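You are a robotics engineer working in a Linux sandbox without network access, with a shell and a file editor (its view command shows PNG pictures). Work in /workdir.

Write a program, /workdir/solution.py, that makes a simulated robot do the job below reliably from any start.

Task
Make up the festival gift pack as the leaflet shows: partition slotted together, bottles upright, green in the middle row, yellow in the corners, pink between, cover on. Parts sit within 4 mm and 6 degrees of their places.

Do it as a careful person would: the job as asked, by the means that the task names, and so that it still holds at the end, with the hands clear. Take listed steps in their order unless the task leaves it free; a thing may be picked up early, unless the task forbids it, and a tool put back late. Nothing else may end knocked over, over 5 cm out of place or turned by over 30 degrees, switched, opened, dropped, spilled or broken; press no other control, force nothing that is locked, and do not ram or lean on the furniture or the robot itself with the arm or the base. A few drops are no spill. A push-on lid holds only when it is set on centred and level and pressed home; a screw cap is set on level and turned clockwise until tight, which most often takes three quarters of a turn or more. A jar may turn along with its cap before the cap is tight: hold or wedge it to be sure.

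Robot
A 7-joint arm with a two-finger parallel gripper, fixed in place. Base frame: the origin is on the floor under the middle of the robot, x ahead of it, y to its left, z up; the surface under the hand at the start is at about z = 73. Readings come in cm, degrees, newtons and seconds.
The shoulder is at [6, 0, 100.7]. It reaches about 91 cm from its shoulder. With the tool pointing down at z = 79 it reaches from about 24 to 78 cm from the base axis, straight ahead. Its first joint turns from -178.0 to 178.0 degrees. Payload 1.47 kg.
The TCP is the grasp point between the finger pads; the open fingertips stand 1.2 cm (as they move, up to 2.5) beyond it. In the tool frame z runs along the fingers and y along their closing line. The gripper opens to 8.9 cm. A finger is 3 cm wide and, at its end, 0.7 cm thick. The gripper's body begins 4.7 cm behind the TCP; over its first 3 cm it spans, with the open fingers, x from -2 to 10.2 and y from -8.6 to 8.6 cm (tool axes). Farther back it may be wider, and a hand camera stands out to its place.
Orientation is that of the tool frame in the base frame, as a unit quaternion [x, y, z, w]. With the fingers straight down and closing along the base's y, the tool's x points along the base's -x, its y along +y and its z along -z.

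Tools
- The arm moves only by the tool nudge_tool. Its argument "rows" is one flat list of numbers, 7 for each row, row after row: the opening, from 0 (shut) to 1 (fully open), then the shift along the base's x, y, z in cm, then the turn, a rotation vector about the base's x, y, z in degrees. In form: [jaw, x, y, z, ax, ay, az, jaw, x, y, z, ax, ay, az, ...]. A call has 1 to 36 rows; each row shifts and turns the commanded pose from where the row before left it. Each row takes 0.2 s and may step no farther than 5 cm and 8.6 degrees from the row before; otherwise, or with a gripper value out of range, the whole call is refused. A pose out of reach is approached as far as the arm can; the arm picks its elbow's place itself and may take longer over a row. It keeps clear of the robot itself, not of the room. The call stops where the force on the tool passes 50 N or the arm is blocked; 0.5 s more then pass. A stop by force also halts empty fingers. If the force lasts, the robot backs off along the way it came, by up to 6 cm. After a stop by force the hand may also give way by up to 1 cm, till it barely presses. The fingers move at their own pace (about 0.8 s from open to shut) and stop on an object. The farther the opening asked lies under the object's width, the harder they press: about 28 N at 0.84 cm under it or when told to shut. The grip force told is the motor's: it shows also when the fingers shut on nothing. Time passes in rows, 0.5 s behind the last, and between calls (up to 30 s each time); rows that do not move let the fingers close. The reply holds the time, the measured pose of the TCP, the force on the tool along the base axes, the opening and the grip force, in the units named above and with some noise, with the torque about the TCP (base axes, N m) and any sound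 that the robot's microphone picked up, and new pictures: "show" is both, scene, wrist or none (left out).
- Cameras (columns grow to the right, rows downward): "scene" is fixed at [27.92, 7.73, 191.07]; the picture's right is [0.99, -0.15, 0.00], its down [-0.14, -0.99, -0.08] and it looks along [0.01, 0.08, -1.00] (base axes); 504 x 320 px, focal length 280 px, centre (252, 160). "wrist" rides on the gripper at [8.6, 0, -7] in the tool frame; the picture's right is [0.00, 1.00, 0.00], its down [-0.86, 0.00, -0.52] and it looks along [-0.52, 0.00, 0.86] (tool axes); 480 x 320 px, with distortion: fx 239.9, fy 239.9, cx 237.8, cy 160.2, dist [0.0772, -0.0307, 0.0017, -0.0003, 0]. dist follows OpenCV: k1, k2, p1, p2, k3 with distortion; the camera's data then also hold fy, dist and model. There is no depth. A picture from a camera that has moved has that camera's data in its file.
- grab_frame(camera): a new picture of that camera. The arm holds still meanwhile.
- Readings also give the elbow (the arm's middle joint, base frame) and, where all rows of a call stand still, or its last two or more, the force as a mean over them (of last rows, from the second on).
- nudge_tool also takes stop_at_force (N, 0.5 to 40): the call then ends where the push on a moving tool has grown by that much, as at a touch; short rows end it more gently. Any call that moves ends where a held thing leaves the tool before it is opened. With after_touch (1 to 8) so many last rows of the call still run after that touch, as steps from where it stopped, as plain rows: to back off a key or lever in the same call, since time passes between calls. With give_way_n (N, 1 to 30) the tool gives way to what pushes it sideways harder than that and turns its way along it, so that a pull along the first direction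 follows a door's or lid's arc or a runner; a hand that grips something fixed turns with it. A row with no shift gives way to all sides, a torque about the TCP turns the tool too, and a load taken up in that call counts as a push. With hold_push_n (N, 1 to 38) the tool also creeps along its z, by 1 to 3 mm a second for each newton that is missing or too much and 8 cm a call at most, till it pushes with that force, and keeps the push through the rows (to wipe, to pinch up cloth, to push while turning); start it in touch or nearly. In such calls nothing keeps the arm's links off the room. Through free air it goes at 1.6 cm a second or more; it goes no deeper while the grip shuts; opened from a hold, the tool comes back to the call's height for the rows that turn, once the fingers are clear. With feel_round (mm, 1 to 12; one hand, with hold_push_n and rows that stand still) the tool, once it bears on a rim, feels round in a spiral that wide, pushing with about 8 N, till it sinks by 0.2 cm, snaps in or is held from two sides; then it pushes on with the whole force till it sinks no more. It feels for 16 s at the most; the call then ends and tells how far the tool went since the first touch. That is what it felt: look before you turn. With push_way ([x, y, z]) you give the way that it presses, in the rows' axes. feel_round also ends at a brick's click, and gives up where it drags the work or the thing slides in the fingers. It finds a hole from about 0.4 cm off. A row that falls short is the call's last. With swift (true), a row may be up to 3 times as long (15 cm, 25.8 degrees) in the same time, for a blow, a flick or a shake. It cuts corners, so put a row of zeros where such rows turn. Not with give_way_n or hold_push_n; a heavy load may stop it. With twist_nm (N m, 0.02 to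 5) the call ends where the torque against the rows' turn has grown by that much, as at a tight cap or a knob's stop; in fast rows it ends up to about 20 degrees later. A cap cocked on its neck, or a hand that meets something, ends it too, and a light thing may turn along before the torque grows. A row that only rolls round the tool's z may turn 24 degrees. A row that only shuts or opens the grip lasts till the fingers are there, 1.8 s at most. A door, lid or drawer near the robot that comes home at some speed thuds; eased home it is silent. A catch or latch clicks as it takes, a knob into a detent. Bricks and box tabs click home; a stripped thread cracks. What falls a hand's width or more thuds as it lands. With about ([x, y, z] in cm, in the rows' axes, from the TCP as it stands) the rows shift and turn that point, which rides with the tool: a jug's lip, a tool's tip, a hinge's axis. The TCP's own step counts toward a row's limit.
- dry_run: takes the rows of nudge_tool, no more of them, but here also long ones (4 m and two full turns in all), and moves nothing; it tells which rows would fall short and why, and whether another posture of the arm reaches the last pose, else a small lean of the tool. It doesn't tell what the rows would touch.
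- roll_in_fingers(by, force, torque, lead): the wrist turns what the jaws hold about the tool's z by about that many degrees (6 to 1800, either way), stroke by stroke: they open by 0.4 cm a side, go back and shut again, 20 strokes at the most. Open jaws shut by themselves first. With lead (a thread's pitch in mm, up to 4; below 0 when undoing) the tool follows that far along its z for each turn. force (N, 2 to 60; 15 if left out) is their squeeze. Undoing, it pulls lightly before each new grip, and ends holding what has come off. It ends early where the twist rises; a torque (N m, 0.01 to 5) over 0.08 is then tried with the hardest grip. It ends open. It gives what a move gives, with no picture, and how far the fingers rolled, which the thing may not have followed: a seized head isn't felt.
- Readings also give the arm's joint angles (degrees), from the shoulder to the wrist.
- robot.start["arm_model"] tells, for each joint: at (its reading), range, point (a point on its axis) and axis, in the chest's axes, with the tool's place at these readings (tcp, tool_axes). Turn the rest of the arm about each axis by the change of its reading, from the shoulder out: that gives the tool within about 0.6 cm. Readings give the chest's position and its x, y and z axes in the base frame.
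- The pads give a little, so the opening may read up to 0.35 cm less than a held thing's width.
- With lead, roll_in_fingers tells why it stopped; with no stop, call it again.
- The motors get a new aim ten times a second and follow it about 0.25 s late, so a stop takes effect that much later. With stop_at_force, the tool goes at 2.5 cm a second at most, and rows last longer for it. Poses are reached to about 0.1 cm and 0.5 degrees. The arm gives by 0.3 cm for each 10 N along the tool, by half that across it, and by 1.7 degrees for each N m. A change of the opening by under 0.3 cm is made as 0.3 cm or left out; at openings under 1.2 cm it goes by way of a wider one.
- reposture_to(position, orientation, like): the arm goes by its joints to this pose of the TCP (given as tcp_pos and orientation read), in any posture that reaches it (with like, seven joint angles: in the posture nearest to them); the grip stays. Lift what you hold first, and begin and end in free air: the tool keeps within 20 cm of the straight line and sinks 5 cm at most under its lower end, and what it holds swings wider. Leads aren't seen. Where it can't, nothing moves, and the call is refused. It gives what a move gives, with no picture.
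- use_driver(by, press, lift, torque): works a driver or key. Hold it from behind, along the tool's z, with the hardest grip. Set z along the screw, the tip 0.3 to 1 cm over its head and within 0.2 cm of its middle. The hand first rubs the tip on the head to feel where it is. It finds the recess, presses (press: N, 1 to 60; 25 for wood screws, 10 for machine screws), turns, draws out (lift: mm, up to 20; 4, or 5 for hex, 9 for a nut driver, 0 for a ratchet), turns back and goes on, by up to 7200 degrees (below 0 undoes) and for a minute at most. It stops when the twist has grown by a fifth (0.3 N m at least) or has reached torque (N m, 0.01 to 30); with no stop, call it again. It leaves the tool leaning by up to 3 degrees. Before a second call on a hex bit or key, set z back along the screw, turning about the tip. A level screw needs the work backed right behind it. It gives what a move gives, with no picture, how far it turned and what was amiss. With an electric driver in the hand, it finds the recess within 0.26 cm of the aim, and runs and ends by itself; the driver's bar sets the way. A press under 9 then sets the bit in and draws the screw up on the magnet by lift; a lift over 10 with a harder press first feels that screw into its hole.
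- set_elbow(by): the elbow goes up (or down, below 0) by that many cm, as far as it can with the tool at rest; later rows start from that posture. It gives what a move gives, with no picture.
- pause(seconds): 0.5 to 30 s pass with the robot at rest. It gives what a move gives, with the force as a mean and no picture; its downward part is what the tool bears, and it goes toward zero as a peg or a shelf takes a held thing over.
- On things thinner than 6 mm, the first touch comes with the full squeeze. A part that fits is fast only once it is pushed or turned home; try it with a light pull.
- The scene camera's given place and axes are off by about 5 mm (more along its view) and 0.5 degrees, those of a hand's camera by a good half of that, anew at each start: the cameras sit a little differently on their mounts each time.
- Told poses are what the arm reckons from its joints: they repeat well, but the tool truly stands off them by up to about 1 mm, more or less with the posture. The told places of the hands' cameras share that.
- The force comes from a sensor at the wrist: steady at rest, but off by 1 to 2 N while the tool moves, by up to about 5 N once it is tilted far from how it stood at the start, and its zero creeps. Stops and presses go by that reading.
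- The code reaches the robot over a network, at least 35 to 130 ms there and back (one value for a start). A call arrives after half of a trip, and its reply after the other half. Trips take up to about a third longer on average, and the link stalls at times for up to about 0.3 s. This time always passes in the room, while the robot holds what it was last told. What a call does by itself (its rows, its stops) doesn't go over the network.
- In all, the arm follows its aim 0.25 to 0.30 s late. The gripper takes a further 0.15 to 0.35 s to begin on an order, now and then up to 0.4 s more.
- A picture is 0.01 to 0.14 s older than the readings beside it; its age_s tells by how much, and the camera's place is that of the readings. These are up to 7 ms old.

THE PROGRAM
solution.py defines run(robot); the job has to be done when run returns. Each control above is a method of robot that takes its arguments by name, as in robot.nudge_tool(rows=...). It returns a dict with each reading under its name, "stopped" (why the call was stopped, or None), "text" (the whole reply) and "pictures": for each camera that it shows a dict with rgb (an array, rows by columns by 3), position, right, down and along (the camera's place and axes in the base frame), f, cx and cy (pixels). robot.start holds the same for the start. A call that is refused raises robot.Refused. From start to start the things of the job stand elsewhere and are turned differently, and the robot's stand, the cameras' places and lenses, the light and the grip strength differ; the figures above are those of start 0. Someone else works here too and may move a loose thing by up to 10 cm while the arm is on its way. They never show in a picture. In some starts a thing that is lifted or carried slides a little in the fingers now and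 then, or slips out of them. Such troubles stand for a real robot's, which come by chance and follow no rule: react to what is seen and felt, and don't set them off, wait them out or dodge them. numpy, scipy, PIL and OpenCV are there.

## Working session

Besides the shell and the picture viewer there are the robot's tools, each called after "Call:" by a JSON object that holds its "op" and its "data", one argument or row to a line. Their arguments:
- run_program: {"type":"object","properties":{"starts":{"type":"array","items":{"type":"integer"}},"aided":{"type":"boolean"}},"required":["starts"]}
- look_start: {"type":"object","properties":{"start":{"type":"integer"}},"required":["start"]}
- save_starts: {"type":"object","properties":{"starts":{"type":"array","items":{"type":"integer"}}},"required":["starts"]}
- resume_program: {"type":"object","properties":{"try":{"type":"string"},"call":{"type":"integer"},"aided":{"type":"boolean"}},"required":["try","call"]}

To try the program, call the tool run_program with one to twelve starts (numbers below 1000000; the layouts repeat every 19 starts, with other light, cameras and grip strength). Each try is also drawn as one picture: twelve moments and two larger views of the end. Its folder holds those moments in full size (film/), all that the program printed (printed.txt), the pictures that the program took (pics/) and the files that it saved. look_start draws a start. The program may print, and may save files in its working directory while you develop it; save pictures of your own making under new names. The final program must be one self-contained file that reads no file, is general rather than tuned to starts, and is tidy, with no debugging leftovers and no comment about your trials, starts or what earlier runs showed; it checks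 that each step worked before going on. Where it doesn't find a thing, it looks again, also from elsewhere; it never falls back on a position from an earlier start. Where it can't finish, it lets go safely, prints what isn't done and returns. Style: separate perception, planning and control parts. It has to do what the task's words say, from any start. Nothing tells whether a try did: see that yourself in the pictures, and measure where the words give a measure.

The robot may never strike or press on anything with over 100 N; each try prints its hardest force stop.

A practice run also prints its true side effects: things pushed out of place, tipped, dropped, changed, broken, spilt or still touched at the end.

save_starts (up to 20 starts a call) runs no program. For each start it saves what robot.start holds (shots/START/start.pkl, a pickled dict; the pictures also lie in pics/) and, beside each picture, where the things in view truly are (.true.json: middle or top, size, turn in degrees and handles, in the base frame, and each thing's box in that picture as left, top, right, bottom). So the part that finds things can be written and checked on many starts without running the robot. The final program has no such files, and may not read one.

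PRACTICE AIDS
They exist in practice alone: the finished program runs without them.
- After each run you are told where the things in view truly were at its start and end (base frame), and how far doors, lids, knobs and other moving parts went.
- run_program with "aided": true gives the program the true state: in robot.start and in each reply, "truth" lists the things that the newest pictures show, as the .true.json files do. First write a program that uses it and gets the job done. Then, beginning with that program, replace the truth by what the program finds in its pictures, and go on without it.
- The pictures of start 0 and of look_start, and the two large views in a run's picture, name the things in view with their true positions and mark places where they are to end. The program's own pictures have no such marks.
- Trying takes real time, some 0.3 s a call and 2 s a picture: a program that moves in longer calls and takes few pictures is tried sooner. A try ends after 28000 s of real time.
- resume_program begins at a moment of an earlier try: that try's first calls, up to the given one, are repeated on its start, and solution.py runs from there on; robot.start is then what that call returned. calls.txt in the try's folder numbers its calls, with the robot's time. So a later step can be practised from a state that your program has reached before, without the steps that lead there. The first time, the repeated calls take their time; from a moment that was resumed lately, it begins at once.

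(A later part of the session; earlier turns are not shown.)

Call:
{"op": "run_program", "data": {
  "starts": [110,111,112,113,114,115,116,117,118,119]
}}

```text
start 110: the program ran to its end; ended at 920 s after 411 calls; force stops 0; side effects: none; picture: runs/065_start110/film.png
truly, at the start (base frame, cm): gift pack base middle [52.4, 14.2, 76.0], turned -25.0 degrees; gift pack cover middle [58.7, 45.8, 79.5], turned -93.0 degrees; long partition strip middle [45.7, 46.5, 76.8], turned -93.0 degrees; long partition strip middle [48.0, 46.4, 76.8], turned -93.0 degrees; short partition strip middle [38.8, 46.8, 76.8], turned -93.0 degrees; short partition strip middle [41.1, 46.7, 76.8], turned -93.0 degrees; short partition strip middle [43.4, 46.6, 76.8], turned -93.0 degrees; mango sherbet bottle middle [36.1, -20.7, 80.0], turned 24.0 degrees; rose sherbet bottle middle [35.7, -28.7, 80.0], turned 15.0 degrees; rose sherbet bottle middle [43.3, -29.0, 80.0], turned -3.0 degrees; mango sherbet bottle middle [43.7, -21.0, 80.0], turned 6.0 degrees; khus sherbet bottle middle [36.4, -12.7, 80.0], turned -30.0 degrees; khus sherbet bottle middle [44.0, -13.0, 80.0], turned 15.0 degrees; khus sherbet bottle middle [51.6, -13.4, 80.0], turned -3.0 degrees; khus sherbet bottle middle [59.2, -13.7, 80.0], turned -21.0 degrees; mango sherbet bottle middle [51.2, -21.3, 80.0], turned -12.0 degrees
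truly, at the end (base frame, cm): gift pack base middle [52.4, 14.2, 76.0], turned -25.0 degrees; gift pack cover middle [52.3, 14.2, 83.7], turned 155.0 degrees; long partition strip middle [51.2, 11.8, 76.8], turned 155.0 degrees; short partition strip middle [57.2, 12.0, 76.8], turned -115.0 degrees; short partition strip middle [47.5, 16.5, 76.8], turned -115.0 degrees; mango sherbet bottle middle [57.3, 6.0, 80.0], turned 68.0 degrees; rose sherbet bottle middle [52.6, 8.3, 80.0], turned 70.0 degrees; rose sherbet bottle middle [57.0, 17.9, 80.0], turned 50.0 degrees; mango sherbet bottle middle [61.8, 15.7, 80.0], turned 51.0 degrees; khus sherbet bottle middle [59.4, 10.9, 80.0], turned 3.0 degrees; khus sherbet bottle middle [54.7, 13.1, 80.0], turned 49.0 degrees; khus sherbet bottle middle [49.9, 15.3, 80.0], turned 33.0 degrees; khus sherbet bottle middle [45.0, 17.5, 80.0], turned 18.0 degrees; mango sherbet bottle middle [47.1, 22.4, 80.0], turned 41.0 degrees; rose sherbet bottle middle [52.2, 20.1, 80.0], turned 36.0 degrees; rose sherbet bottle middle [47.7, 10.5, 80.0], turned 68.0 degrees
The gift pack is made up.

start 111: the program ran to its end; ended at 964 s after 404 calls; force stops 0; side effects: none; picture: runs/065_start111/film.png
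truly, at the start (base frame, cm): gift pack base middle [41.6, 45.8, 76.0], turned -127.0 degrees; gift pack cover middle [25.9, 74.5, 79.5], turned -48.0 degrees; long partition strip middle [16.1, 65.8, 76.8], turned -48.0 degrees; long partition strip middle [17.8, 67.3, 76.8], turned -48.0 degrees; short partition strip middle [10.9, 61.2, 76.8], turned -48.0 degrees; short partition strip middle [12.7, 62.7, 76.8], turned -48.0 degrees; short partition strip middle [14.4, 64.2, 76.8], turned -48.0 degrees; mango sherbet bottle middle [53.6, 21.4, 80.0], turned 58.0 degrees; rose sherbet bottle middle [57.6, 13.1, 80.0], turned -70.0 degrees; rose sherbet bottle middle [64.3, 18.5, 80.0], turned 31.0 degrees; mango sherbet bottle middle [60.1, 25.3, 80.0], turned 40.0 degrees; khus sherbet bottle middle [49.5, 28.2, 80.0], turned 4.0 degrees; khus sherbet bottle middle [55.9, 32.2, 80.0], turned 49.0 degrees; khus sherbet bottle middle [62.4, 36.1, 80.0], turned 31.0 degrees; khus sherbet bottle middle [68.9, 40.1, 80.0], turned 13.0 degrees; mango sherbet bottle middle [66.6, 29.3, 80.0], turned 22.0 degrees
truly, at the end (base frame, cm): gift pack base middle [41.6, 45.9, 76.0], turned -128.0 degrees; gift pack cover middle [41.6, 45.9, 83.7], turned -128.0 degrees; long partition strip middle [39.6, 47.5, 76.8], turned -128.0 degrees; long partition strip middle [43.8, 44.3, 76.8], turned -128.0 degrees; short partition strip middle [41.6, 45.9, 76.8], turned 142.0 degrees; short partition strip middle [44.9, 50.1, 76.8], turned 142.0 degrees; short partition strip middle [38.4, 41.7, 76.8], turned 142.0 degrees; mango sherbet bottle middle [32.6, 42.8, 80.0], turned 93.0 degrees; rose sherbet bottle middle [39.2, 51.2, 80.0], turned -26.0 degrees; rose sherbet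 bottle middle [35.8, 47.0, 80.0], turned 71.0 degrees; mango sherbet bottle middle [42.3, 55.3, 80.0], turned 72.0 degrees; khus sherbet bottle middle [40.1, 43.8, 80.0], turned 24.0 degrees; khus sherbet bottle middle [43.2, 48.0, 80.0], turned 69.0 degrees; khus sherbet bottle middle [36.7, 39.5, 80.0], turned 50.0 degrees; khus sherbet bottle middle [46.4, 52.1, 80.0], turned 33.0 degrees; mango sherbet bottle middle [40.9, 36.3, 80.0], turned 42.0 degrees
The gift pack is made up.

start 112: the program ran to its end; ended at 1038 s after 451 calls; force stops 0; side effects: none; picture: runs/065_start112/film.png
truly, at the start (base frame, cm): gift pack base middle [36.9, 33.9, 76.0], turned -78.0 degrees; gift pack cover middle [18.6, 62.2, 79.5], turned -41.0 degrees; long partition strip middle [9.9, 52.4, 76.8], turned -41.0 degrees; long partition strip middle [11.4, 54.1, 76.8], turned -41.0 degrees; short partition strip middle [5.4, 47.2, 76.8], turned -41.0 degrees; short partition strip middle [6.9, 48.9, 76.8], turned -41.0 degrees; short partition strip middle [8.4, 50.6, 76.8], turned -41.0 degrees; mango sherbet bottle middle [51.8, -1.1, 80.0], turned 116.0 degrees; rose sherbet bottle middle [57.9, -4.8, 80.0], turned 67.0 degrees; rose sherbet bottle middle [62.9, 0.9, 80.0], turned 49.0 degrees; mango sherbet bottle middle [55.8, 6.8, 80.0], turned -118.0 degrees; khus sherbet bottle middle [45.8, 5.6, 80.0], turned 22.0 degrees; khus sherbet bottle middle [50.7, 11.3, 80.0], turned 67.0 degrees; khus sherbet bottle middle [55.7, 17.1, 80.0], turned 49.0 degrees; khus sherbet bottle middle [60.6, 22.9, 80.0], turned 31.0 degrees; mango sherbet bottle middle [61.7, 11.9, 80.0], turned 40.0 degrees
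truly, at the end (base frame, cm): gift pack base middle [36.9, 33.9, 76.0], turned -78.0 degrees; gift pack cover middle [37.0, 33.9, 83.7], turned -77.0 degrees; long partition strip middle [34.3, 33.4, 76.8], turned -78.0 degrees; short partition strip middle [38.1, 28.8, 76.8], turned -167.0 degrees; short partition strip middle [35.8, 39.2, 76.8], turned -167.0 degrees; mango sherbet bottle middle [33.4, 24.9, 80.0], turned 159.0 degrees; rose sherbet bottle middle [32.4, 30.1, 80.0], turned 121.0 degrees; rose sherbet bottle middle [41.6, 37.7, 80.0], turned 95.0 degrees; mango sherbet bottle middle [40.4, 42.8, 80.0], turned -74.0 degrees; khus sherbet bottle middle [38.6, 26.1, 80.0], turned 53.0 degrees; khus sherbet bottle middle [35.3, 41.6, 80.0], turned 108.0 degrees; khus sherbet bottle middle [36.3, 36.6, 80.0], turned 79.0 degrees; khus sherbet bottle middle [37.4, 31.3, 80.0], turned 54.0 degrees; mango sherbet bottle middle [43.8, 27.3, 80.0], turned 64.0 degrees; rose sherbet bottle middle [31.2, 35.4, 80.0], turned 154.0 degrees; rose sherbet bottle middle [42.7, 32.5, 80.0], turned 108.0 degrees
short strip: the part slipped out of the fingers
yellow bottle: the part slipped out of the fingers
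The gift pack is made up.

start 113: the program ran to its end; ended at 923 s after 408 calls; force stops 0; side effects: none; picture: runs/065_start113/film.png
truly, at the start (base frame, cm): gift pack base middle [31.7, 44.0, 76.0], turned -154.0 degrees; gift pack cover middle [16.5, 69.5, 79.5], turned -55.0 degrees; long partition strip middle [5.8, 61.9, 76.8], turned -55.0 degrees; long partition strip middle [7.7, 63.2, 76.8], turned -55.0 degrees; short partition strip middle [0.2, 57.9, 76.8], turned -55.0 degrees; short partition strip middle [2.1, 59.3, 76.8], turned -55.0 degrees; short partition strip middle [3.9, 60.6, 76.8], turned -55.0 degrees; mango sherbet bottle middle [45.6, 16.3, 80.0], turned 69.0 degrees; rose sherbet bottle middle [51.0, 10.4, 80.0], turned 60.0 degrees; rose sherbet bottle middle [56.6, 15.4, 80.0], turned 42.0 degrees; mango sherbet bottle middle [51.3, 21.4, 80.0], turned 51.0 degrees; khus sherbet bottle middle [40.3, 22.2, 80.0], turned 15.0 degrees; khus sherbet bottle middle [45.9, 27.3, 80.0], turned 60.0 degrees; khus sherbet bottle middle [51.5, 32.4, 80.0], turned 42.0 degrees; khus sherbet bottle middle [57.2, 37.5, 80.0], turned 24.0 degrees; mango sherbet bottle middle [56.9, 26.5, 80.0], turned 33.0 degrees
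truly, at the end (base frame, cm): gift pack base middle [31.7, 44.0, 76.0], turned -154.0 degrees; gift pack cover middle [31.6, 44.0, 83.7], turned -154.0 degrees; long partition strip middle [32.9, 41.6, 76.8], turned -154.0 degrees; short partition strip middle [36.5, 46.4, 76.8], turned -64.0 degrees; short partition strip middle [26.9, 41.7, 76.8], turned -64.0 degrees; mango sherbet bottle middle [26.9, 35.7, 80.0], turned 107.0 degrees; rose sherbet bottle middle [31.5, 38.1, 80.0], turned 103.0 degrees; rose sherbet bottle middle [31.8, 49.9, 80.0], turned 88.0 degrees; mango sherbet bottle middle [22.1, 45.2, 80.0], turned 97.0 degrees; khus sherbet bottle middle [24.6, 40.4, 80.0], turned 49.0 degrees; khus sherbet bottle middle [29.3, 42.9, 80.0], turned 87.0 degrees; khus sherbet bottle middle [34.1, 45.2, 80.0], turned 65.0 degrees; khus sherbet bottle middle [38.8, 47.5, 80.0], turned 43.0 degrees; mango sherbet bottle middle [36.5, 52.3, 80.0], turned 66.0 degrees; rose sherbet bottle middle [27.1, 47.6, 80.0], turned 176.0 degrees; rose sherbet bottle middle [36.4, 40.5, 80.0], turned 99.0 degrees
The gift pack is made up.

start 114: the program ran to its end; ended at 997 s after 436 calls; force stops 0; side effects: none; picture: runs/065_start114/film.png
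truly, at the start (base frame, cm): gift pack base middle [31.3, 34.1, 76.0], turned 71.0 degrees; gift pack cover middle [16.3, 65.4, 79.5], turned -38.0 degrees; long partition strip middle [8.3, 55.0, 76.8], turned -38.0 degrees; long partition strip middle [9.7, 56.8, 76.8], turned -38.0 degrees; short partition strip middle [4.1, 49.6, 76.8], turned -38.0 degrees; short partition strip middle [5.5, 51.4, 76.8], turned -38.0 degrees; short partition strip middle [6.9, 53.2, 76.8], turned -38.0 degrees; mango sherbet bottle middle [49.2, 1.7, 80.0], turned 72.0 degrees; rose sherbet bottle middle [54.8, -4.0, 80.0], turned 63.0 degrees; rose sherbet bottle middle [60.3, 1.3, 80.0], turned 45.0 degrees; mango sherbet bottle middle [54.6, 7.0, 80.0], turned 54.0 degrees; khus sherbet bottle middle [41.6, 7.7, 80.0], turned -62.0 degrees; khus sherbet bottle middle [48.9, 14.6, 80.0], turned 51.0 degrees; khus sherbet bottle middle [54.5, 18.0, 80.0], turned 45.0 degrees; khus sherbet bottle middle [59.9, 23.4, 80.0], turned 27.0 degrees; mango sherbet bottle middle [60.1, 12.3, 80.0], turned 36.0 degrees
truly, at the end (base frame, cm): gift pack base middle [31.3, 34.2, 76.0], turned 71.0 degrees; gift pack cover middle [31.2, 34.2, 83.7], turned -109.0 degrees; long partition strip middle [28.8, 35.1, 76.8], turned -109.0 degrees; long partition strip middle [33.8, 33.3, 76.8], turned -109.0 degrees; short partition strip middle [31.3, 34.2, 76.8], turned 160.0 degrees; short partition strip middle [33.0, 39.3, 76.8], turned 161.0 degrees; short partition strip middle [29.5, 29.2, 76.8], turned 160.0 degrees; mango sherbet bottle middle [33.7, 24.9, 80.0], turned 112.0 degrees; rose sherbet bottle middle [35.4, 29.9, 80.0], turned 112.0 degrees; rose sherbet bottle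 middle [27.2, 38.4, 80.0], turned 105.0 degrees; mango sherbet bottle middle [23.6, 28.3, 80.0], turned 104.0 degrees; khus sherbet bottle middle [28.7, 26.6, 80.0], turned -23.0 degrees; khus sherbet bottle middle [30.5, 31.6, 80.0], turned 85.0 degrees; khus sherbet bottle middle [32.1, 36.6, 80.0], turned 79.0 degrees; khus sherbet bottle middle [34.0, 41.6, 80.0], turned 61.0 degrees; mango sherbet bottle middle [29.0, 43.3, 80.0], turned 87.0 degrees
short strip: the part slipped out of the fingers
The gift pack is made up.

start 115: the program ran to its end; ended at 1072 s after 465 calls; force stops 0; side effects: none; picture: runs/065_start115/film.png
truly, at the start (base frame, cm): gift pack base middle [30.6, 48.5, 76.0], turned -130.0 degrees; gift pack cover middle [13.9, 79.0, 79.5], turned -44.0 degrees; long partition strip middle [4.9, 69.5, 76.8], turned -44.0 degrees; long partition strip middle [6.5, 71.2, 76.8], turned -44.0 degrees; short partition strip middle [0.1, 64.5, 76.8], turned -44.0 degrees; short partition strip middle [1.7, 66.2, 76.8], turned -44.0 degrees; short partition strip middle [3.3, 67.9, 76.8], turned -44.0 degrees; mango sherbet bottle middle [45.9, 14.9, 80.0], turned 66.0 degrees; rose sherbet bottle middle [52.5, 8.5, 80.0], turned -124.0 degrees; rose sherbet bottle middle [56.8, 13.4, 80.0], turned 39.0 degrees; mango sherbet bottle middle [51.8, 19.7, 80.0], turned 48.0 degrees; khus sherbet bottle middle [40.9, 21.2, 80.0], turned 12.0 degrees; khus sherbet bottle middle [46.8, 25.9, 80.0], turned 57.0 degrees; khus sherbet bottle middle [52.8, 30.6, 80.0], turned 39.0 degrees; khus sherbet bottle middle [58.7, 35.4, 80.0], turned 21.0 degrees; mango sherbet bottle middle [57.8, 24.4, 80.0], turned 30.0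 degrees
truly, at the end (base frame, cm): gift pack base middle [30.6, 48.5, 76.0], turned -130.0 degrees; gift pack cover middle [30.5, 48.4, 83.7], turned -130.0 degrees; long partition strip middle [28.6, 50.2, 76.8], turned -130.0 degrees; long partition strip middle [32.7, 46.8, 76.8], turned -130.0 degrees; short partition strip middle [30.6, 48.5, 76.8], turned -40.0 degrees; short partition strip middle [34.1, 52.5, 76.8], turned -40.0 degrees; short partition strip middle [27.2, 44.4, 76.8], turned -40.0 degrees; mango sherbet bottle middle [29.4, 38.8, 80.0], turned 104.0 degrees; rose sherbet bottle middle [32.9, 43.0, 80.0], turned -77.0 degrees; rose sherbet bottle middle [24.9, 49.9, 80.0], turned 93.0 degrees; mango sherbet bottle middle [21.5, 45.8, 80.0], turned 96.0 degrees; khus sherbet bottle middle [25.5, 42.3, 80.0], turned 46.0 degrees; khus sherbet bottle middle [28.9, 46.4, 80.0], turned 89.0 degrees; khus sherbet bottle middle [32.3, 50.4, 80.0], turned 69.0 degrees; khus sherbet bottle middle [35.7, 54.5, 80.0], turned 48.0 degrees; mango sherbet bottle middle [31.7, 57.9, 80.0], turned 70.0 degrees
pink bottle: the part slipped out of the fingers
pink bottle: the part slipped out of the fingers
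The gift pack is made up.

start 116: the program ran to its end; ended at 942 s after 412 calls; force stops 0; side effects: none; picture: runs/065_start116/film.png
truly, at the start (base frame, cm): gift pack base middle [45.7, -1.2, 76.0], turned -86.0 degrees; gift pack cover middle [53.4, 32.1, 79.5], turned -89.0 degrees; long partition strip middle [40.3, 32.0, 76.8], turned -89.0 degrees; long partition strip middle [42.6, 32.0, 76.8], turned -89.0 degrees; short partition strip middle [33.4, 31.9, 76.8], turned -89.0 degrees; short partition strip middle [35.7, 31.9, 76.8], turned -89.0 degrees; short partition strip middle [38.0, 31.9, 76.8], turned -89.0 degrees; mango sherbet bottle middle [33.8, -33.6, 80.0], turned 39.0 degrees; rose sherbet bottle middle [33.9, -43.0, 80.0], turned -175.0 degrees; rose sherbet bottle middle [42.9, -39.9, 80.0], turned 12.0 degrees; mango sherbet bottle middle [41.3, -32.1, 80.0], turned 21.0 degrees; khus sherbet bottle middle [32.2, -25.8, 80.0], turned -15.0 degrees; khus sherbet bottle middle [39.6, -24.2, 80.0], turned 30.0 degrees; khus sherbet bottle middle [47.1, -22.7, 80.0], turned 12.0 degrees; khus sherbet bottle middle [54.5, -21.1, 80.0], turned -6.0 degrees; mango sherbet bottle middle [48.7, -30.5, 80.0], turned 3.0 degrees
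truly, at the end (base frame, cm): gift pack base middle [45.7, -1.2, 76.0], turned -86.0 degrees; gift pack cover middle [45.6, -1.2, 83.7], turned -86.0 degrees; long partition strip middle [43.0, -1.4, 76.8], turned 94.0 degrees; short partition strip middle [46.0, -6.5, 76.8], turned -176.0 degrees; short partition strip middle [45.3, 4.1, 76.8], turned -176.0 degrees; mango sherbet bottle middle [41.0, -9.5, 80.0], turned 73.0 degrees; rose sherbet bottle middle [40.6, -4.2, 80.0], turned -125.0 degrees; rose sherbet bottle middle [51.2, -3.6, 80.0], turned 55.0 degrees; mango sherbet bottle middle [39.6, 6.4, 80.0], turned 74.0 degrees; khus sherbet bottle middle [46.3, -9.2, 80.0], turned 17.0 degrees; khus sherbet bottle middle [44.9, 6.7, 80.0], turned 75.0 degrees; khus sherbet bottle middle [45.6, 1.5, 80.0], turned 43.0 degrees; khus sherbet bottle middle [45.8, -3.8, 80.0], turned 12.0 degrees; mango sherbet bottle middle [50.3, 7.1, 80.0], turned 48.0 degrees; rose sherbet bottle middle [40.1, 1.0, 80.0], turned -147.0 degrees; rose sherbet bottle middle [50.7, 1.8, 80.0], turned 77.0 degrees
The gift pack is made up.

start 117: the program ran to its end; ended at 960 s after 411 calls; force stops 0; side effects: none; picture: runs/065_start117/film.png
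truly, at the start (base frame, cm): gift pack base middle [32.9, 51.5, 76.0], turned 107.0 degrees; gift pack cover middle [14.8, 80.3, 79.5], turned -39.0 degrees; long partition strip middle [6.6, 70.1, 76.8], turned -39.0 degrees; long partition strip middle [8.0, 71.9, 76.8], turned -39.0 degrees; short partition strip middle [2.3, 64.7, 76.8], turned -39.0 degrees; short partition strip middle [3.7, 66.5, 76.8], turned -39.0 degrees; short partition strip middle [5.2, 68.3, 76.8], turned -39.0 degrees; mango sherbet bottle middle [44.6, 20.2, 80.0], turned 20.0 degrees; rose sherbet bottle middle [50.6, 13.6, 80.0], turned 57.0 degrees; rose sherbet bottle middle [56.5, 18.4, 80.0], turned 39.0 degrees; mango sherbet bottle middle [51.4, 24.6, 80.0], turned 48.0 degrees; khus sherbet bottle middle [40.4, 26.0, 80.0], turned 12.0 degrees; khus sherbet bottle middle [46.3, 30.8, 80.0], turned 57.0 degrees; khus sherbet bottle middle [52.2, 35.6, 80.0], turned 39.0 degrees; khus sherbet bottle middle [56.5, 40.9, 80.0], turned -122.0 degrees; mango sherbet bottle middle [57.1, 31.4, 80.0], turned -140.0 degrees
truly, at the end (base frame, cm): gift pack base middle [32.9, 51.5, 76.0], turned 107.0 degrees; gift pack cover middle [32.9, 51.4, 83.7], turned -73.0 degrees; long partition strip middle [30.3, 50.7, 76.8], turned -73.0 degrees; short partition strip middle [34.5, 46.4, 76.8], turned -163.0 degrees; short partition strip middle [31.3, 56.5, 76.8], turned -163.0 degrees; mango sherbet bottle middle [25.4, 57.4, 80.0], turned 64.0 degrees; rose sherbet bottle middle [27.0, 52.4, 80.0], turned 112.0 degrees; rose sherbet bottle middle [37.2, 55.5, 80.0], turned 81.0 degrees; mango sherbet bottle middle [40.4, 45.4, 80.0], turned 73.0 degrees; khus sherbet bottle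 middle [35.3, 43.9, 80.0], turned 32.0 degrees; khus sherbet bottle middle [32.1, 53.9, 80.0], turned 84.0 degrees; khus sherbet bottle middle [33.7, 48.9, 80.0], turned 62.0 degrees; khus sherbet bottle middle [30.6, 59.0, 80.0], turned -93.0 degrees; mango sherbet bottle middle [35.5, 60.6, 80.0], turned -108.0 degrees; rose sherbet bottle middle [38.8, 50.4, 80.0], turned 57.0 degrees; rose sherbet bottle middle [28.7, 47.3, 80.0], turned 107.0 degrees
The gift pack is made up.

start 118: the program ran to its end; ended at 939 s after 405 calls; force stops 0; side effects: none; picture: runs/065_start118/film.png
truly, at the start (base frame, cm): gift pack base middle [30.3, 38.8, 76.0], turned -145.0 degrees; gift pack cover middle [18.5, 64.2, 79.5], turned -47.0 degrees; long partition strip middle [8.8, 55.4, 76.8], turned -47.0 degrees; long partition strip middle [10.5, 56.9, 76.8], turned -47.0 degrees; short partition strip middle [3.8, 50.7, 76.8], turned -47.0 degrees; short partition strip middle [5.4, 52.2, 76.8], turned -47.0 degrees; short partition strip middle [7.1, 53.8, 76.8], turned -47.0 degrees; mango sherbet bottle middle [53.8, -0.3, 80.0], turned 82.0 degrees; rose sherbet bottle middle [60.3, -4.9, 80.0], turned 73.0 degrees; rose sherbet bottle middle [64.7, 1.4, 80.0], turned 55.0 degrees; mango sherbet bottle middle [58.1, 5.9, 80.0], turned 64.0 degrees; khus sherbet bottle middle [47.2, 4.2, 80.0], turned 28.0 degrees; khus sherbet bottle middle [51.5, 10.5, 80.0], turned 73.0 degrees; khus sherbet bottle middle [55.8, 16.7, 80.0], turned 55.0 degrees; khus sherbet bottle middle [60.2, 23.0, 80.0], turned 37.0 degrees; mango sherbet bottle middle [62.4, 12.2, 80.0], turned 46.0 degrees
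truly, at the end (base frame, cm): gift pack base middle [30.3, 38.8, 76.0], turned -145.0 degrees; gift pack cover middle [30.3, 38.8, 83.7], turned -145.0 degrees; long partition strip middle [28.8, 41.0, 76.8], turned -145.0 degrees; long partition strip middle [31.9, 36.7, 76.8], turned -145.0 degrees; short partition strip middle [30.4, 38.9, 76.8], turned -55.0 degrees; short partition strip middle [34.7, 41.9, 76.8], turned -55.0 degrees; short partition strip middle [26.0, 35.7, 76.8], turned -55.0 degrees; mango sherbet bottle middle [39.7, 39.2, 80.0], turned 131.0 degrees; rose sherbet bottle middle [35.5, 35.9, 80.0], turned 130.0 degrees; rose sherbet bottle middle [31.1, 32.8, 80.0], turned 107.0 degrees; mango sherbet bottle middle [26.8, 29.7, 80.0], turned 113.0 degrees; khus sherbet bottle middle [36.8, 43.4, 80.0], turned 78.0 degrees; khus sherbet bottle middle [23.8, 34.2, 80.0], turned 123.0 degrees; khus sherbet bottle middle [28.1, 37.3, 80.0], turned 96.0 degrees; khus sherbet bottle middle [32.4, 40.3, 80.0], turned 71.0 degrees; mango sherbet bottle middle [20.7, 38.5, 80.0], turned 103.0 degrees
The gift pack is made up.

start 119: the program ran to its end; ended at 931 s after 405 calls; force stops 0; side effects: none; picture: runs/065_start119/film.png
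truly, at the start (base frame, cm): gift pack base middle [43.1, 45.7, 76.0], turned -143.0 degrees; gift pack cover middle [23.2, 69.7, 79.5], turned -44.0 degrees; long partition strip middle [14.1, 60.4, 76.8], turned -44.0 degrees; long partition strip middle [15.7, 62.0, 76.8], turned -44.0 degrees; short partition strip middle [9.2, 55.5, 76.8], turned -44.0 degrees; short partition strip middle [10.9, 57.1, 76.8], turned -44.0 degrees; short partition strip middle [12.5, 58.7, 76.8], turned -44.0 degrees; mango sherbet bottle middle [53.0, 16.7, 80.0], turned 76.0 degrees; rose sherbet bottle middle [58.4, 9.9, 80.0], turned 126.0 degrees; rose sherbet bottle middle [64.0, 17.1, 80.0], turned 49.0 degrees; mango sherbet bottle middle [58.0, 22.4, 80.0], turned 58.0 degrees; khus sherbet bottle middle [47.0, 22.0, 80.0], turned 22.0 degrees; khus sherbet bottle middle [52.0, 27.7, 80.0], turned 67.0 degrees; khus sherbet bottle middle [57.0, 33.4, 80.0], turned 49.0 degrees; khus sherbet bottle middle [62.0, 39.1, 80.0], turned 31.0 degrees; mango sherbet bottle middle [63.0, 28.1, 80.0], turned 40.0 degrees
truly, at the end (base frame, cm): gift pack base middle [43.1, 45.6, 76.0], turned -143.0 degrees; gift pack cover middle [43.0, 45.5, 83.7], turned -143.0 degrees; long partition strip middle [44.6, 43.5, 76.8], turned -143.0 degrees; short partition strip middle [47.3, 48.8, 76.8], turned -54.0 degrees; short partition strip middle [38.8, 42.4, 76.8], turned -54.0 degrees; mango sherbet bottle middle [52.5, 46.1, 80.0], turned 100.0 degrees; rose sherbet bottle middle [48.4, 42.9, 80.0], turned 161.0 degrees; rose sherbet bottle middle [42.0, 51.5, 80.0], turned 86.0 degrees; mango sherbet bottle middle [46.3, 54.5, 80.0], turned 88.0 degrees; khus sherbet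 bottle middle [49.4, 50.4, 80.0], turned 42.0 degrees; khus sherbet bottle middle [45.2, 47.1, 80.0], turned 86.0 degrees; khus sherbet bottle middle [40.9, 44.0, 80.0], turned 67.0 degrees; khus sherbet bottle middle [36.7, 40.9, 80.0], turned 49.0 degrees; mango sherbet bottle middle [33.6, 45.1, 80.0], turned 72.0 degrees; rose sherbet bottle middle [37.8, 48.3, 80.0], turned 66.0 degrees; rose sherbet bottle middle [44.0, 39.7, 80.0], turned 99.0 degrees
The gift pack is made up.
```

```bash
cd /workdir && ls runs/065_start110 && cat ends.py && head -c 900 v/e056.txt
```

```text
calls.txt
film
film.png
pics
printed.txt
solution.py
"""dev: ends.py FILE - errors from the end truths that run_program told (B base, C cover, L, S strips, Y, P, G bottles)"""
import sys,numpy as np
from per import frame,transform,inverse,leaflet,wrap
K=dict(C='cover',L='long',S='short',Y='yellow',P='pink',G='green'); Z=dict(C=83.7,L=76.8,S=76.8,Y=80,P=80,G=80)
for line in open(sys.argv[1]):
    name,rest=line.split(':'); items=[i.split() for i in rest.split(';')]
    b=[float(v) for v in items[0][1:]]; B=frame((b[0],b[1],0),b[2]); w={}
    for it in items[1:]:
        v=[float(x) for x in it[1:]]; p=transform(inverse(B),(v[0],v[1],0))
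        d=min(np.linalg.norm(p[:2]-pl.pose[:2,3]) for pl in leaflet() if pl.kind==K[it[0]])
        a=abs(wrap(v[2]-b[2]-(90 if it[0]=='S' else 0),180)) if len(v)>2 else 0
        e=w.setdefault(it[0],[0,0,0]); e[0]+=1; e[1]=max(e[1],d); e[2]=max(e[2],a)
    print(name,' '.join(f'{k}:{v[0]}/{v[1]:.2f}'+(f'/{v[2]:.0f}' if k in 'CLS' else '') for k,v in w.items()))
100:B 43.1 45.7 -143;C 43.0 45.7 -143;L 41.5 47.8 -143;L 44.7 43.5 -143;S 43.1 45.6 -53;S 47.3 48.8 -54;S 38.8 42.5 -53;Y 52.5 46.2;P 48.4 42.9;P 42.1 51.5;Y 46.2 54.6;G 49.4 50.4;G 45.2 47.2;G 40.9 44.1;G 36.6 40.8;Y 33.5 45.0
101:B 33.3 37.3 41;C 33.3 37.2 -139;L 35.1 35.3 -139;S 37.4 40.8 -49;S 29.4 33.8 -49;Y 42.7 38.5;P 38.9 35.0;P 31.9 43.0;Y 35.8 46.5;G 39.2 42.5;G 35.3 39.1;G 31.3 35.5;G 27.2 32.1;Y 23.8 35.9;P 27.9 39.6;P 34.9 31.6
102:B 40.8 34.6 -134;C 40.7 34.6 -134;L 38.9 36.5 -134;L 42.8 32.9 -134;S 40.9 34.7 136;S 44.5 38.5 136;S 37.2 30.9 136;Y 39.2 25.1;P 38.8 40.2;P 35.1 36.4;Y 31.4 32.5;G 42.6 36.5;G 39.0 32.7;G 35.3 28.8;G 46.2 40.4;Y 42.4 44.0
103:B 56.9 15.6 -16;C 56.8 15.8 -16;L 56.2 13.1 164;S 62.1 14.2 -106;S 51.8 17.1 -106;Y 63.1 8.3;P 58.0 9.8;P 60.9 20.0;Y 65.9 18.5;G 64.6 13.4;G 59.5 15.0;G 54.4 16.4;G 49.3 17.9;Y 50.7 22.9;P 55.8 21.5;P 52.9 11.2
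104:B 28.5 
```

View /workdir/runs/065_start115/film.png

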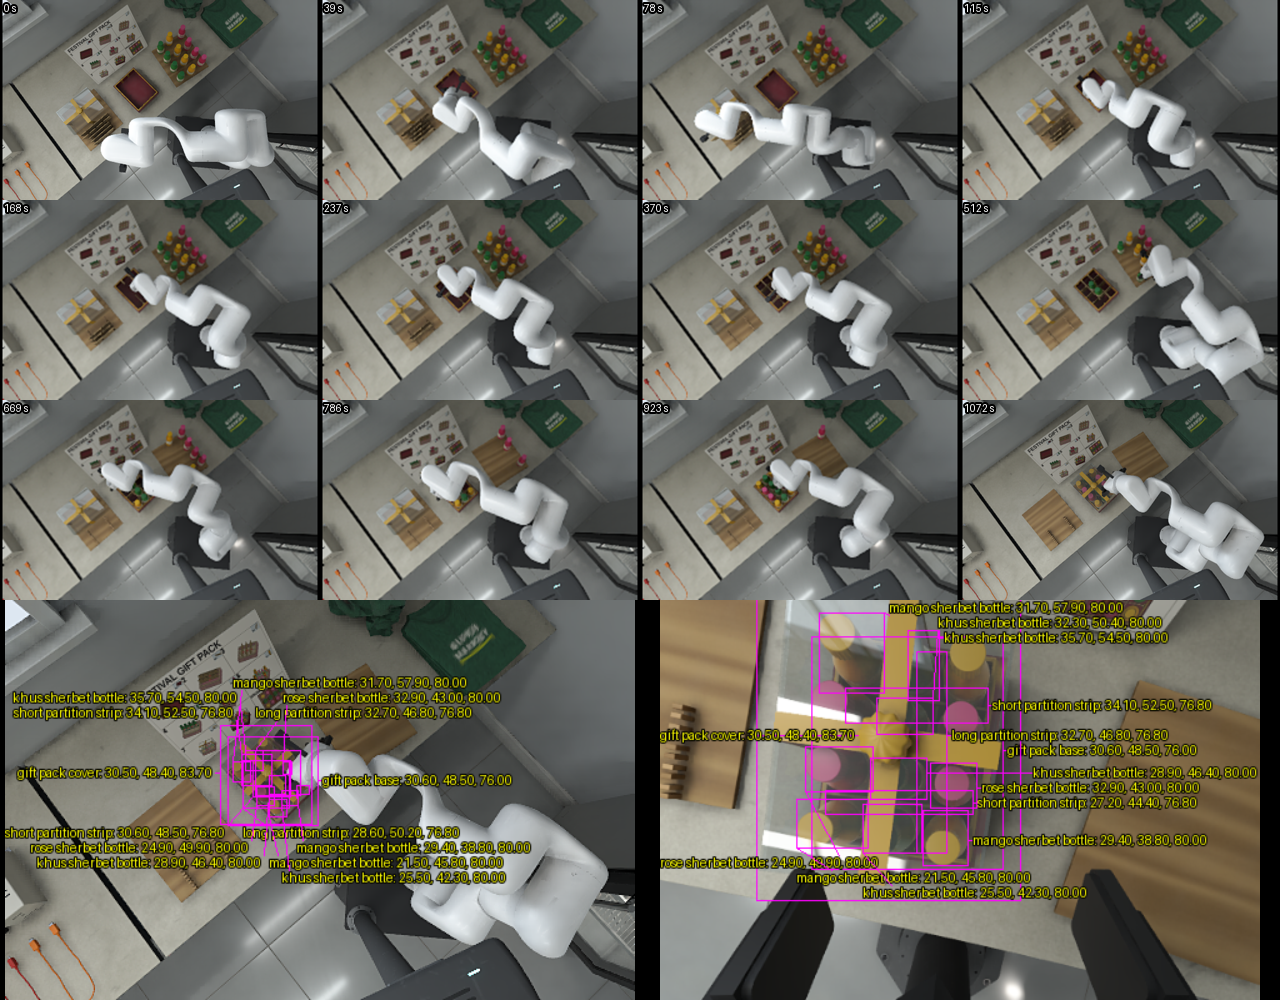

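```bash
cd /workdir && cat > v/e065.txt <<'E'
110:B 52.4 14.2 -25;C 52.3 14.2 155;L 51.2 11.8 155;S 57.2 12.0 -115;S 47.5 16.5 -115;Y 57.3 6.0;P 52.6 8.3;P 57.0 17.9;Y 61.8 15.7;G 59.4 10.9;G 54.7 13.1;G 49.9 15.3;G 45.0 17.5;Y 47.1 22.4;P 52.2 20.1;P 47.7 10.5
111:B 41.6 45.9 -128;C 41.6 45.9 -128;L 39.6 47.5 -128;L 43.8 44.3 -128;S 41.6 45.9 142;S 44.9 50.1 142;S 38.4 41.7 142;Y 32.6 42.8;P 39.2 51.2;P 35.8 47.0;Y 42.3 55.3;G 40.1 43.8;G 43.2 48.0;G 36.7 39.5;G 46.4 52.1;Y 40.9 36.3
112:B 36.9 33.9 -78;C 37.0 33.9 -77;L 34.3 33.4 -78;S 38.1 28.8 -167;S 35.8 39.2 -167;Y 33.4 24.9;P 32.4 30.1;P 41.6 37.7;Y 40.4 42.8;G 38.6 26.1;G 35.3 41.6;G 36.3 36.6;G 37.4 31.3;Y 43.8 27.3;P 31.2 35.4;P 42.7 32.5
113:B 31.7 44.0 -154;C 31.6 44.0 -154;L 32.9 41.6 -154;S 36.5 46.4 -64;S 26.9 41.7 -64;Y 26.9 35.7;P 31.5 38.1;P 31.8 49.9;Y 22.1 45.2;G 24.6 40.4;G 29.3 42.9;G 34.1 45.2;G 38.8 47.5;Y 36.5 52.3;P 27.1 47.6;P 36.4 40.5
114:B 31.3 34.2 71;C 31.2 34.2 -109;L 28.8 35.1 -109;L 33.8 33.3 -109;S 31.3 34.2 160;S 33.0 39.3 161;S 29.5 29.2 160;Y 33.7 24.9;P 35.4 29.9;P 27.2 38.4;Y 23.6 28.3;G 28.7 26.6;G 30.5 31.6;G 32.1 36.6;G 34.0 41.6;Y 29.0 43.3
115:B 30.6 48.5 -130;C 30.5 48.4 -130;L 28.6 50.2 -130;L 32.7 46.8 -130;S 30.6 48.5 -40;S 34.1 52.5 -40;S 27.2 44.4 -40;Y 29.4 38.8;P 32.9 43.0;P 24.9 49.9;Y 21.5 45.8;G 25.5 42.3;G 28.9 46.4;G 32.3 50.4;G 35.7 54.5;Y 31.7 57.9
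116:B 45.7 -1.2 -86;C 45.6 -1.2 -86;L 43.0 -1.4 94;S 46.0 -6.5 -176;S 45.3 4.1 -176;Y 41.0 -9.5;P 40.6 -4.2;P 51.2 -3.6;Y 39.6 6.4;G 46.3 -9.2;G 44.9 6.7;G 45.6 1.5;G 45.8 -3.8;Y 50.3 7.1;P 40.1 1.0;P 50.7 1.8
117:B 32.9 51.5 107;C 32.9 51.4 -73;L 30.3 50.7 -73;S 34.5 46.4 -163;S 31.3 56.5 -163;Y 25.4 57.4;P 27.0 52.4;P 37.2 55.5;Y 40.4 45.4;G 35.3 43.9;G 32.1 53.9;G 33.7 48.9;G 30.6 59.0;Y 35.5 60.6;P 38.8 50.4;P 28.7 47.3
118:B 30.3 38.8 -145;C 30.3 38.8 -145;L 28.8 41.0 -145;L 31.9 36.7 -145;S 30.4 38.9 -55;S 34.7 41.9 -55;S 26.0 35.7 -55;Y 39.7 39.2;P 35.5 35.9;P 31.1 32.8;Y 26.8 29.7;G 36.8 43.4;G 23.8 34.2;G 28.1 37.3;G 32.4 40.3;Y 20.7 38.5
119:B 43.1 45.6 -143;C 43.0 45.5 -143;L 44.6 43.5 -143;S 47.3 48.8 -54;S 38.8 42.4 -54;Y 52.5 46.1;P 48.4 42.9;P 42.0 51.5;Y 46.3 54.5;G 49.4 50.4;G 45.2 47.1;G 40.9 44.0;G 36.7 40.9;Y 33.6 45.1;P 37.8 48.3;P 44.0 39.7
E
python ends.py v/e065.txt; python - <<'E'
import glob,cv2,numpy as np
ims=[]
for n in range(110,120):
    fs=sorted(glob.glob(f'/workdir/runs/065_start{n}/pics/*wrist.png'))
    im=cv2.imread(fs[-1]); im=cv2.resize(im,None,fx=0.8,fy=0.8); cv2.putText(im,str(n),(5,20),0,0.7,(255,255,255),2); ims.append(im)
ims+= [np.zeros_like(ims[0])]*2
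cv2.imwrite('/workdir/v/a.png',np.vstack([np.hstack(ims[k:k+4]) for k in (0,4,8)]))
E
```

```text
110 C:1/0.10/0 L:1/0.08/0 S:2/0.11/0 Y:3/0.34 P:4/0.06 G:4/0.21
111 C:1/0.00/0 L:2/0.12/0 S:3/0.07/0 Y:3/0.13 P:2/0.15 G:4/0.14
112 C:1/0.10/1 L:1/0.05/0 S:2/0.13/1 Y:3/0.13 P:4/0.17 G:4/0.12
113 C:1/0.10/0 L:1/0.04/0 S:2/0.08/0 Y:3/0.15 P:4/0.14 G:4/0.12
114 C:1/0.10/0 L:2/0.04/0 S:3/0.09/1 Y:3/0.19 P:2/0.08 G:4/0.16
115 C:1/0.14/0 L:2/0.07/0 S:3/0.11/0 Y:3/0.25 P:2/0.08 G:4/0.13
116 C:1/0.10/0 L:1/0.06/0 S:2/0.07/0 Y:3/0.26 P:4/0.15 G:4/0.25
117 C:1/0.10/0 L:1/0.07/0 S:2/0.08/0 Y:3/0.19 P:4/0.15 G:4/0.14
118 C:1/0.00/0 L:2/0.11/0 S:3/0.14/0 Y:3/0.24 P:2/0.15 G:4/0.07
119 C:1/0.14/0 L:1/0.10/0 S:2/0.07/1 Y:3/0.15 P:4/0.19 G:4/0.10
```

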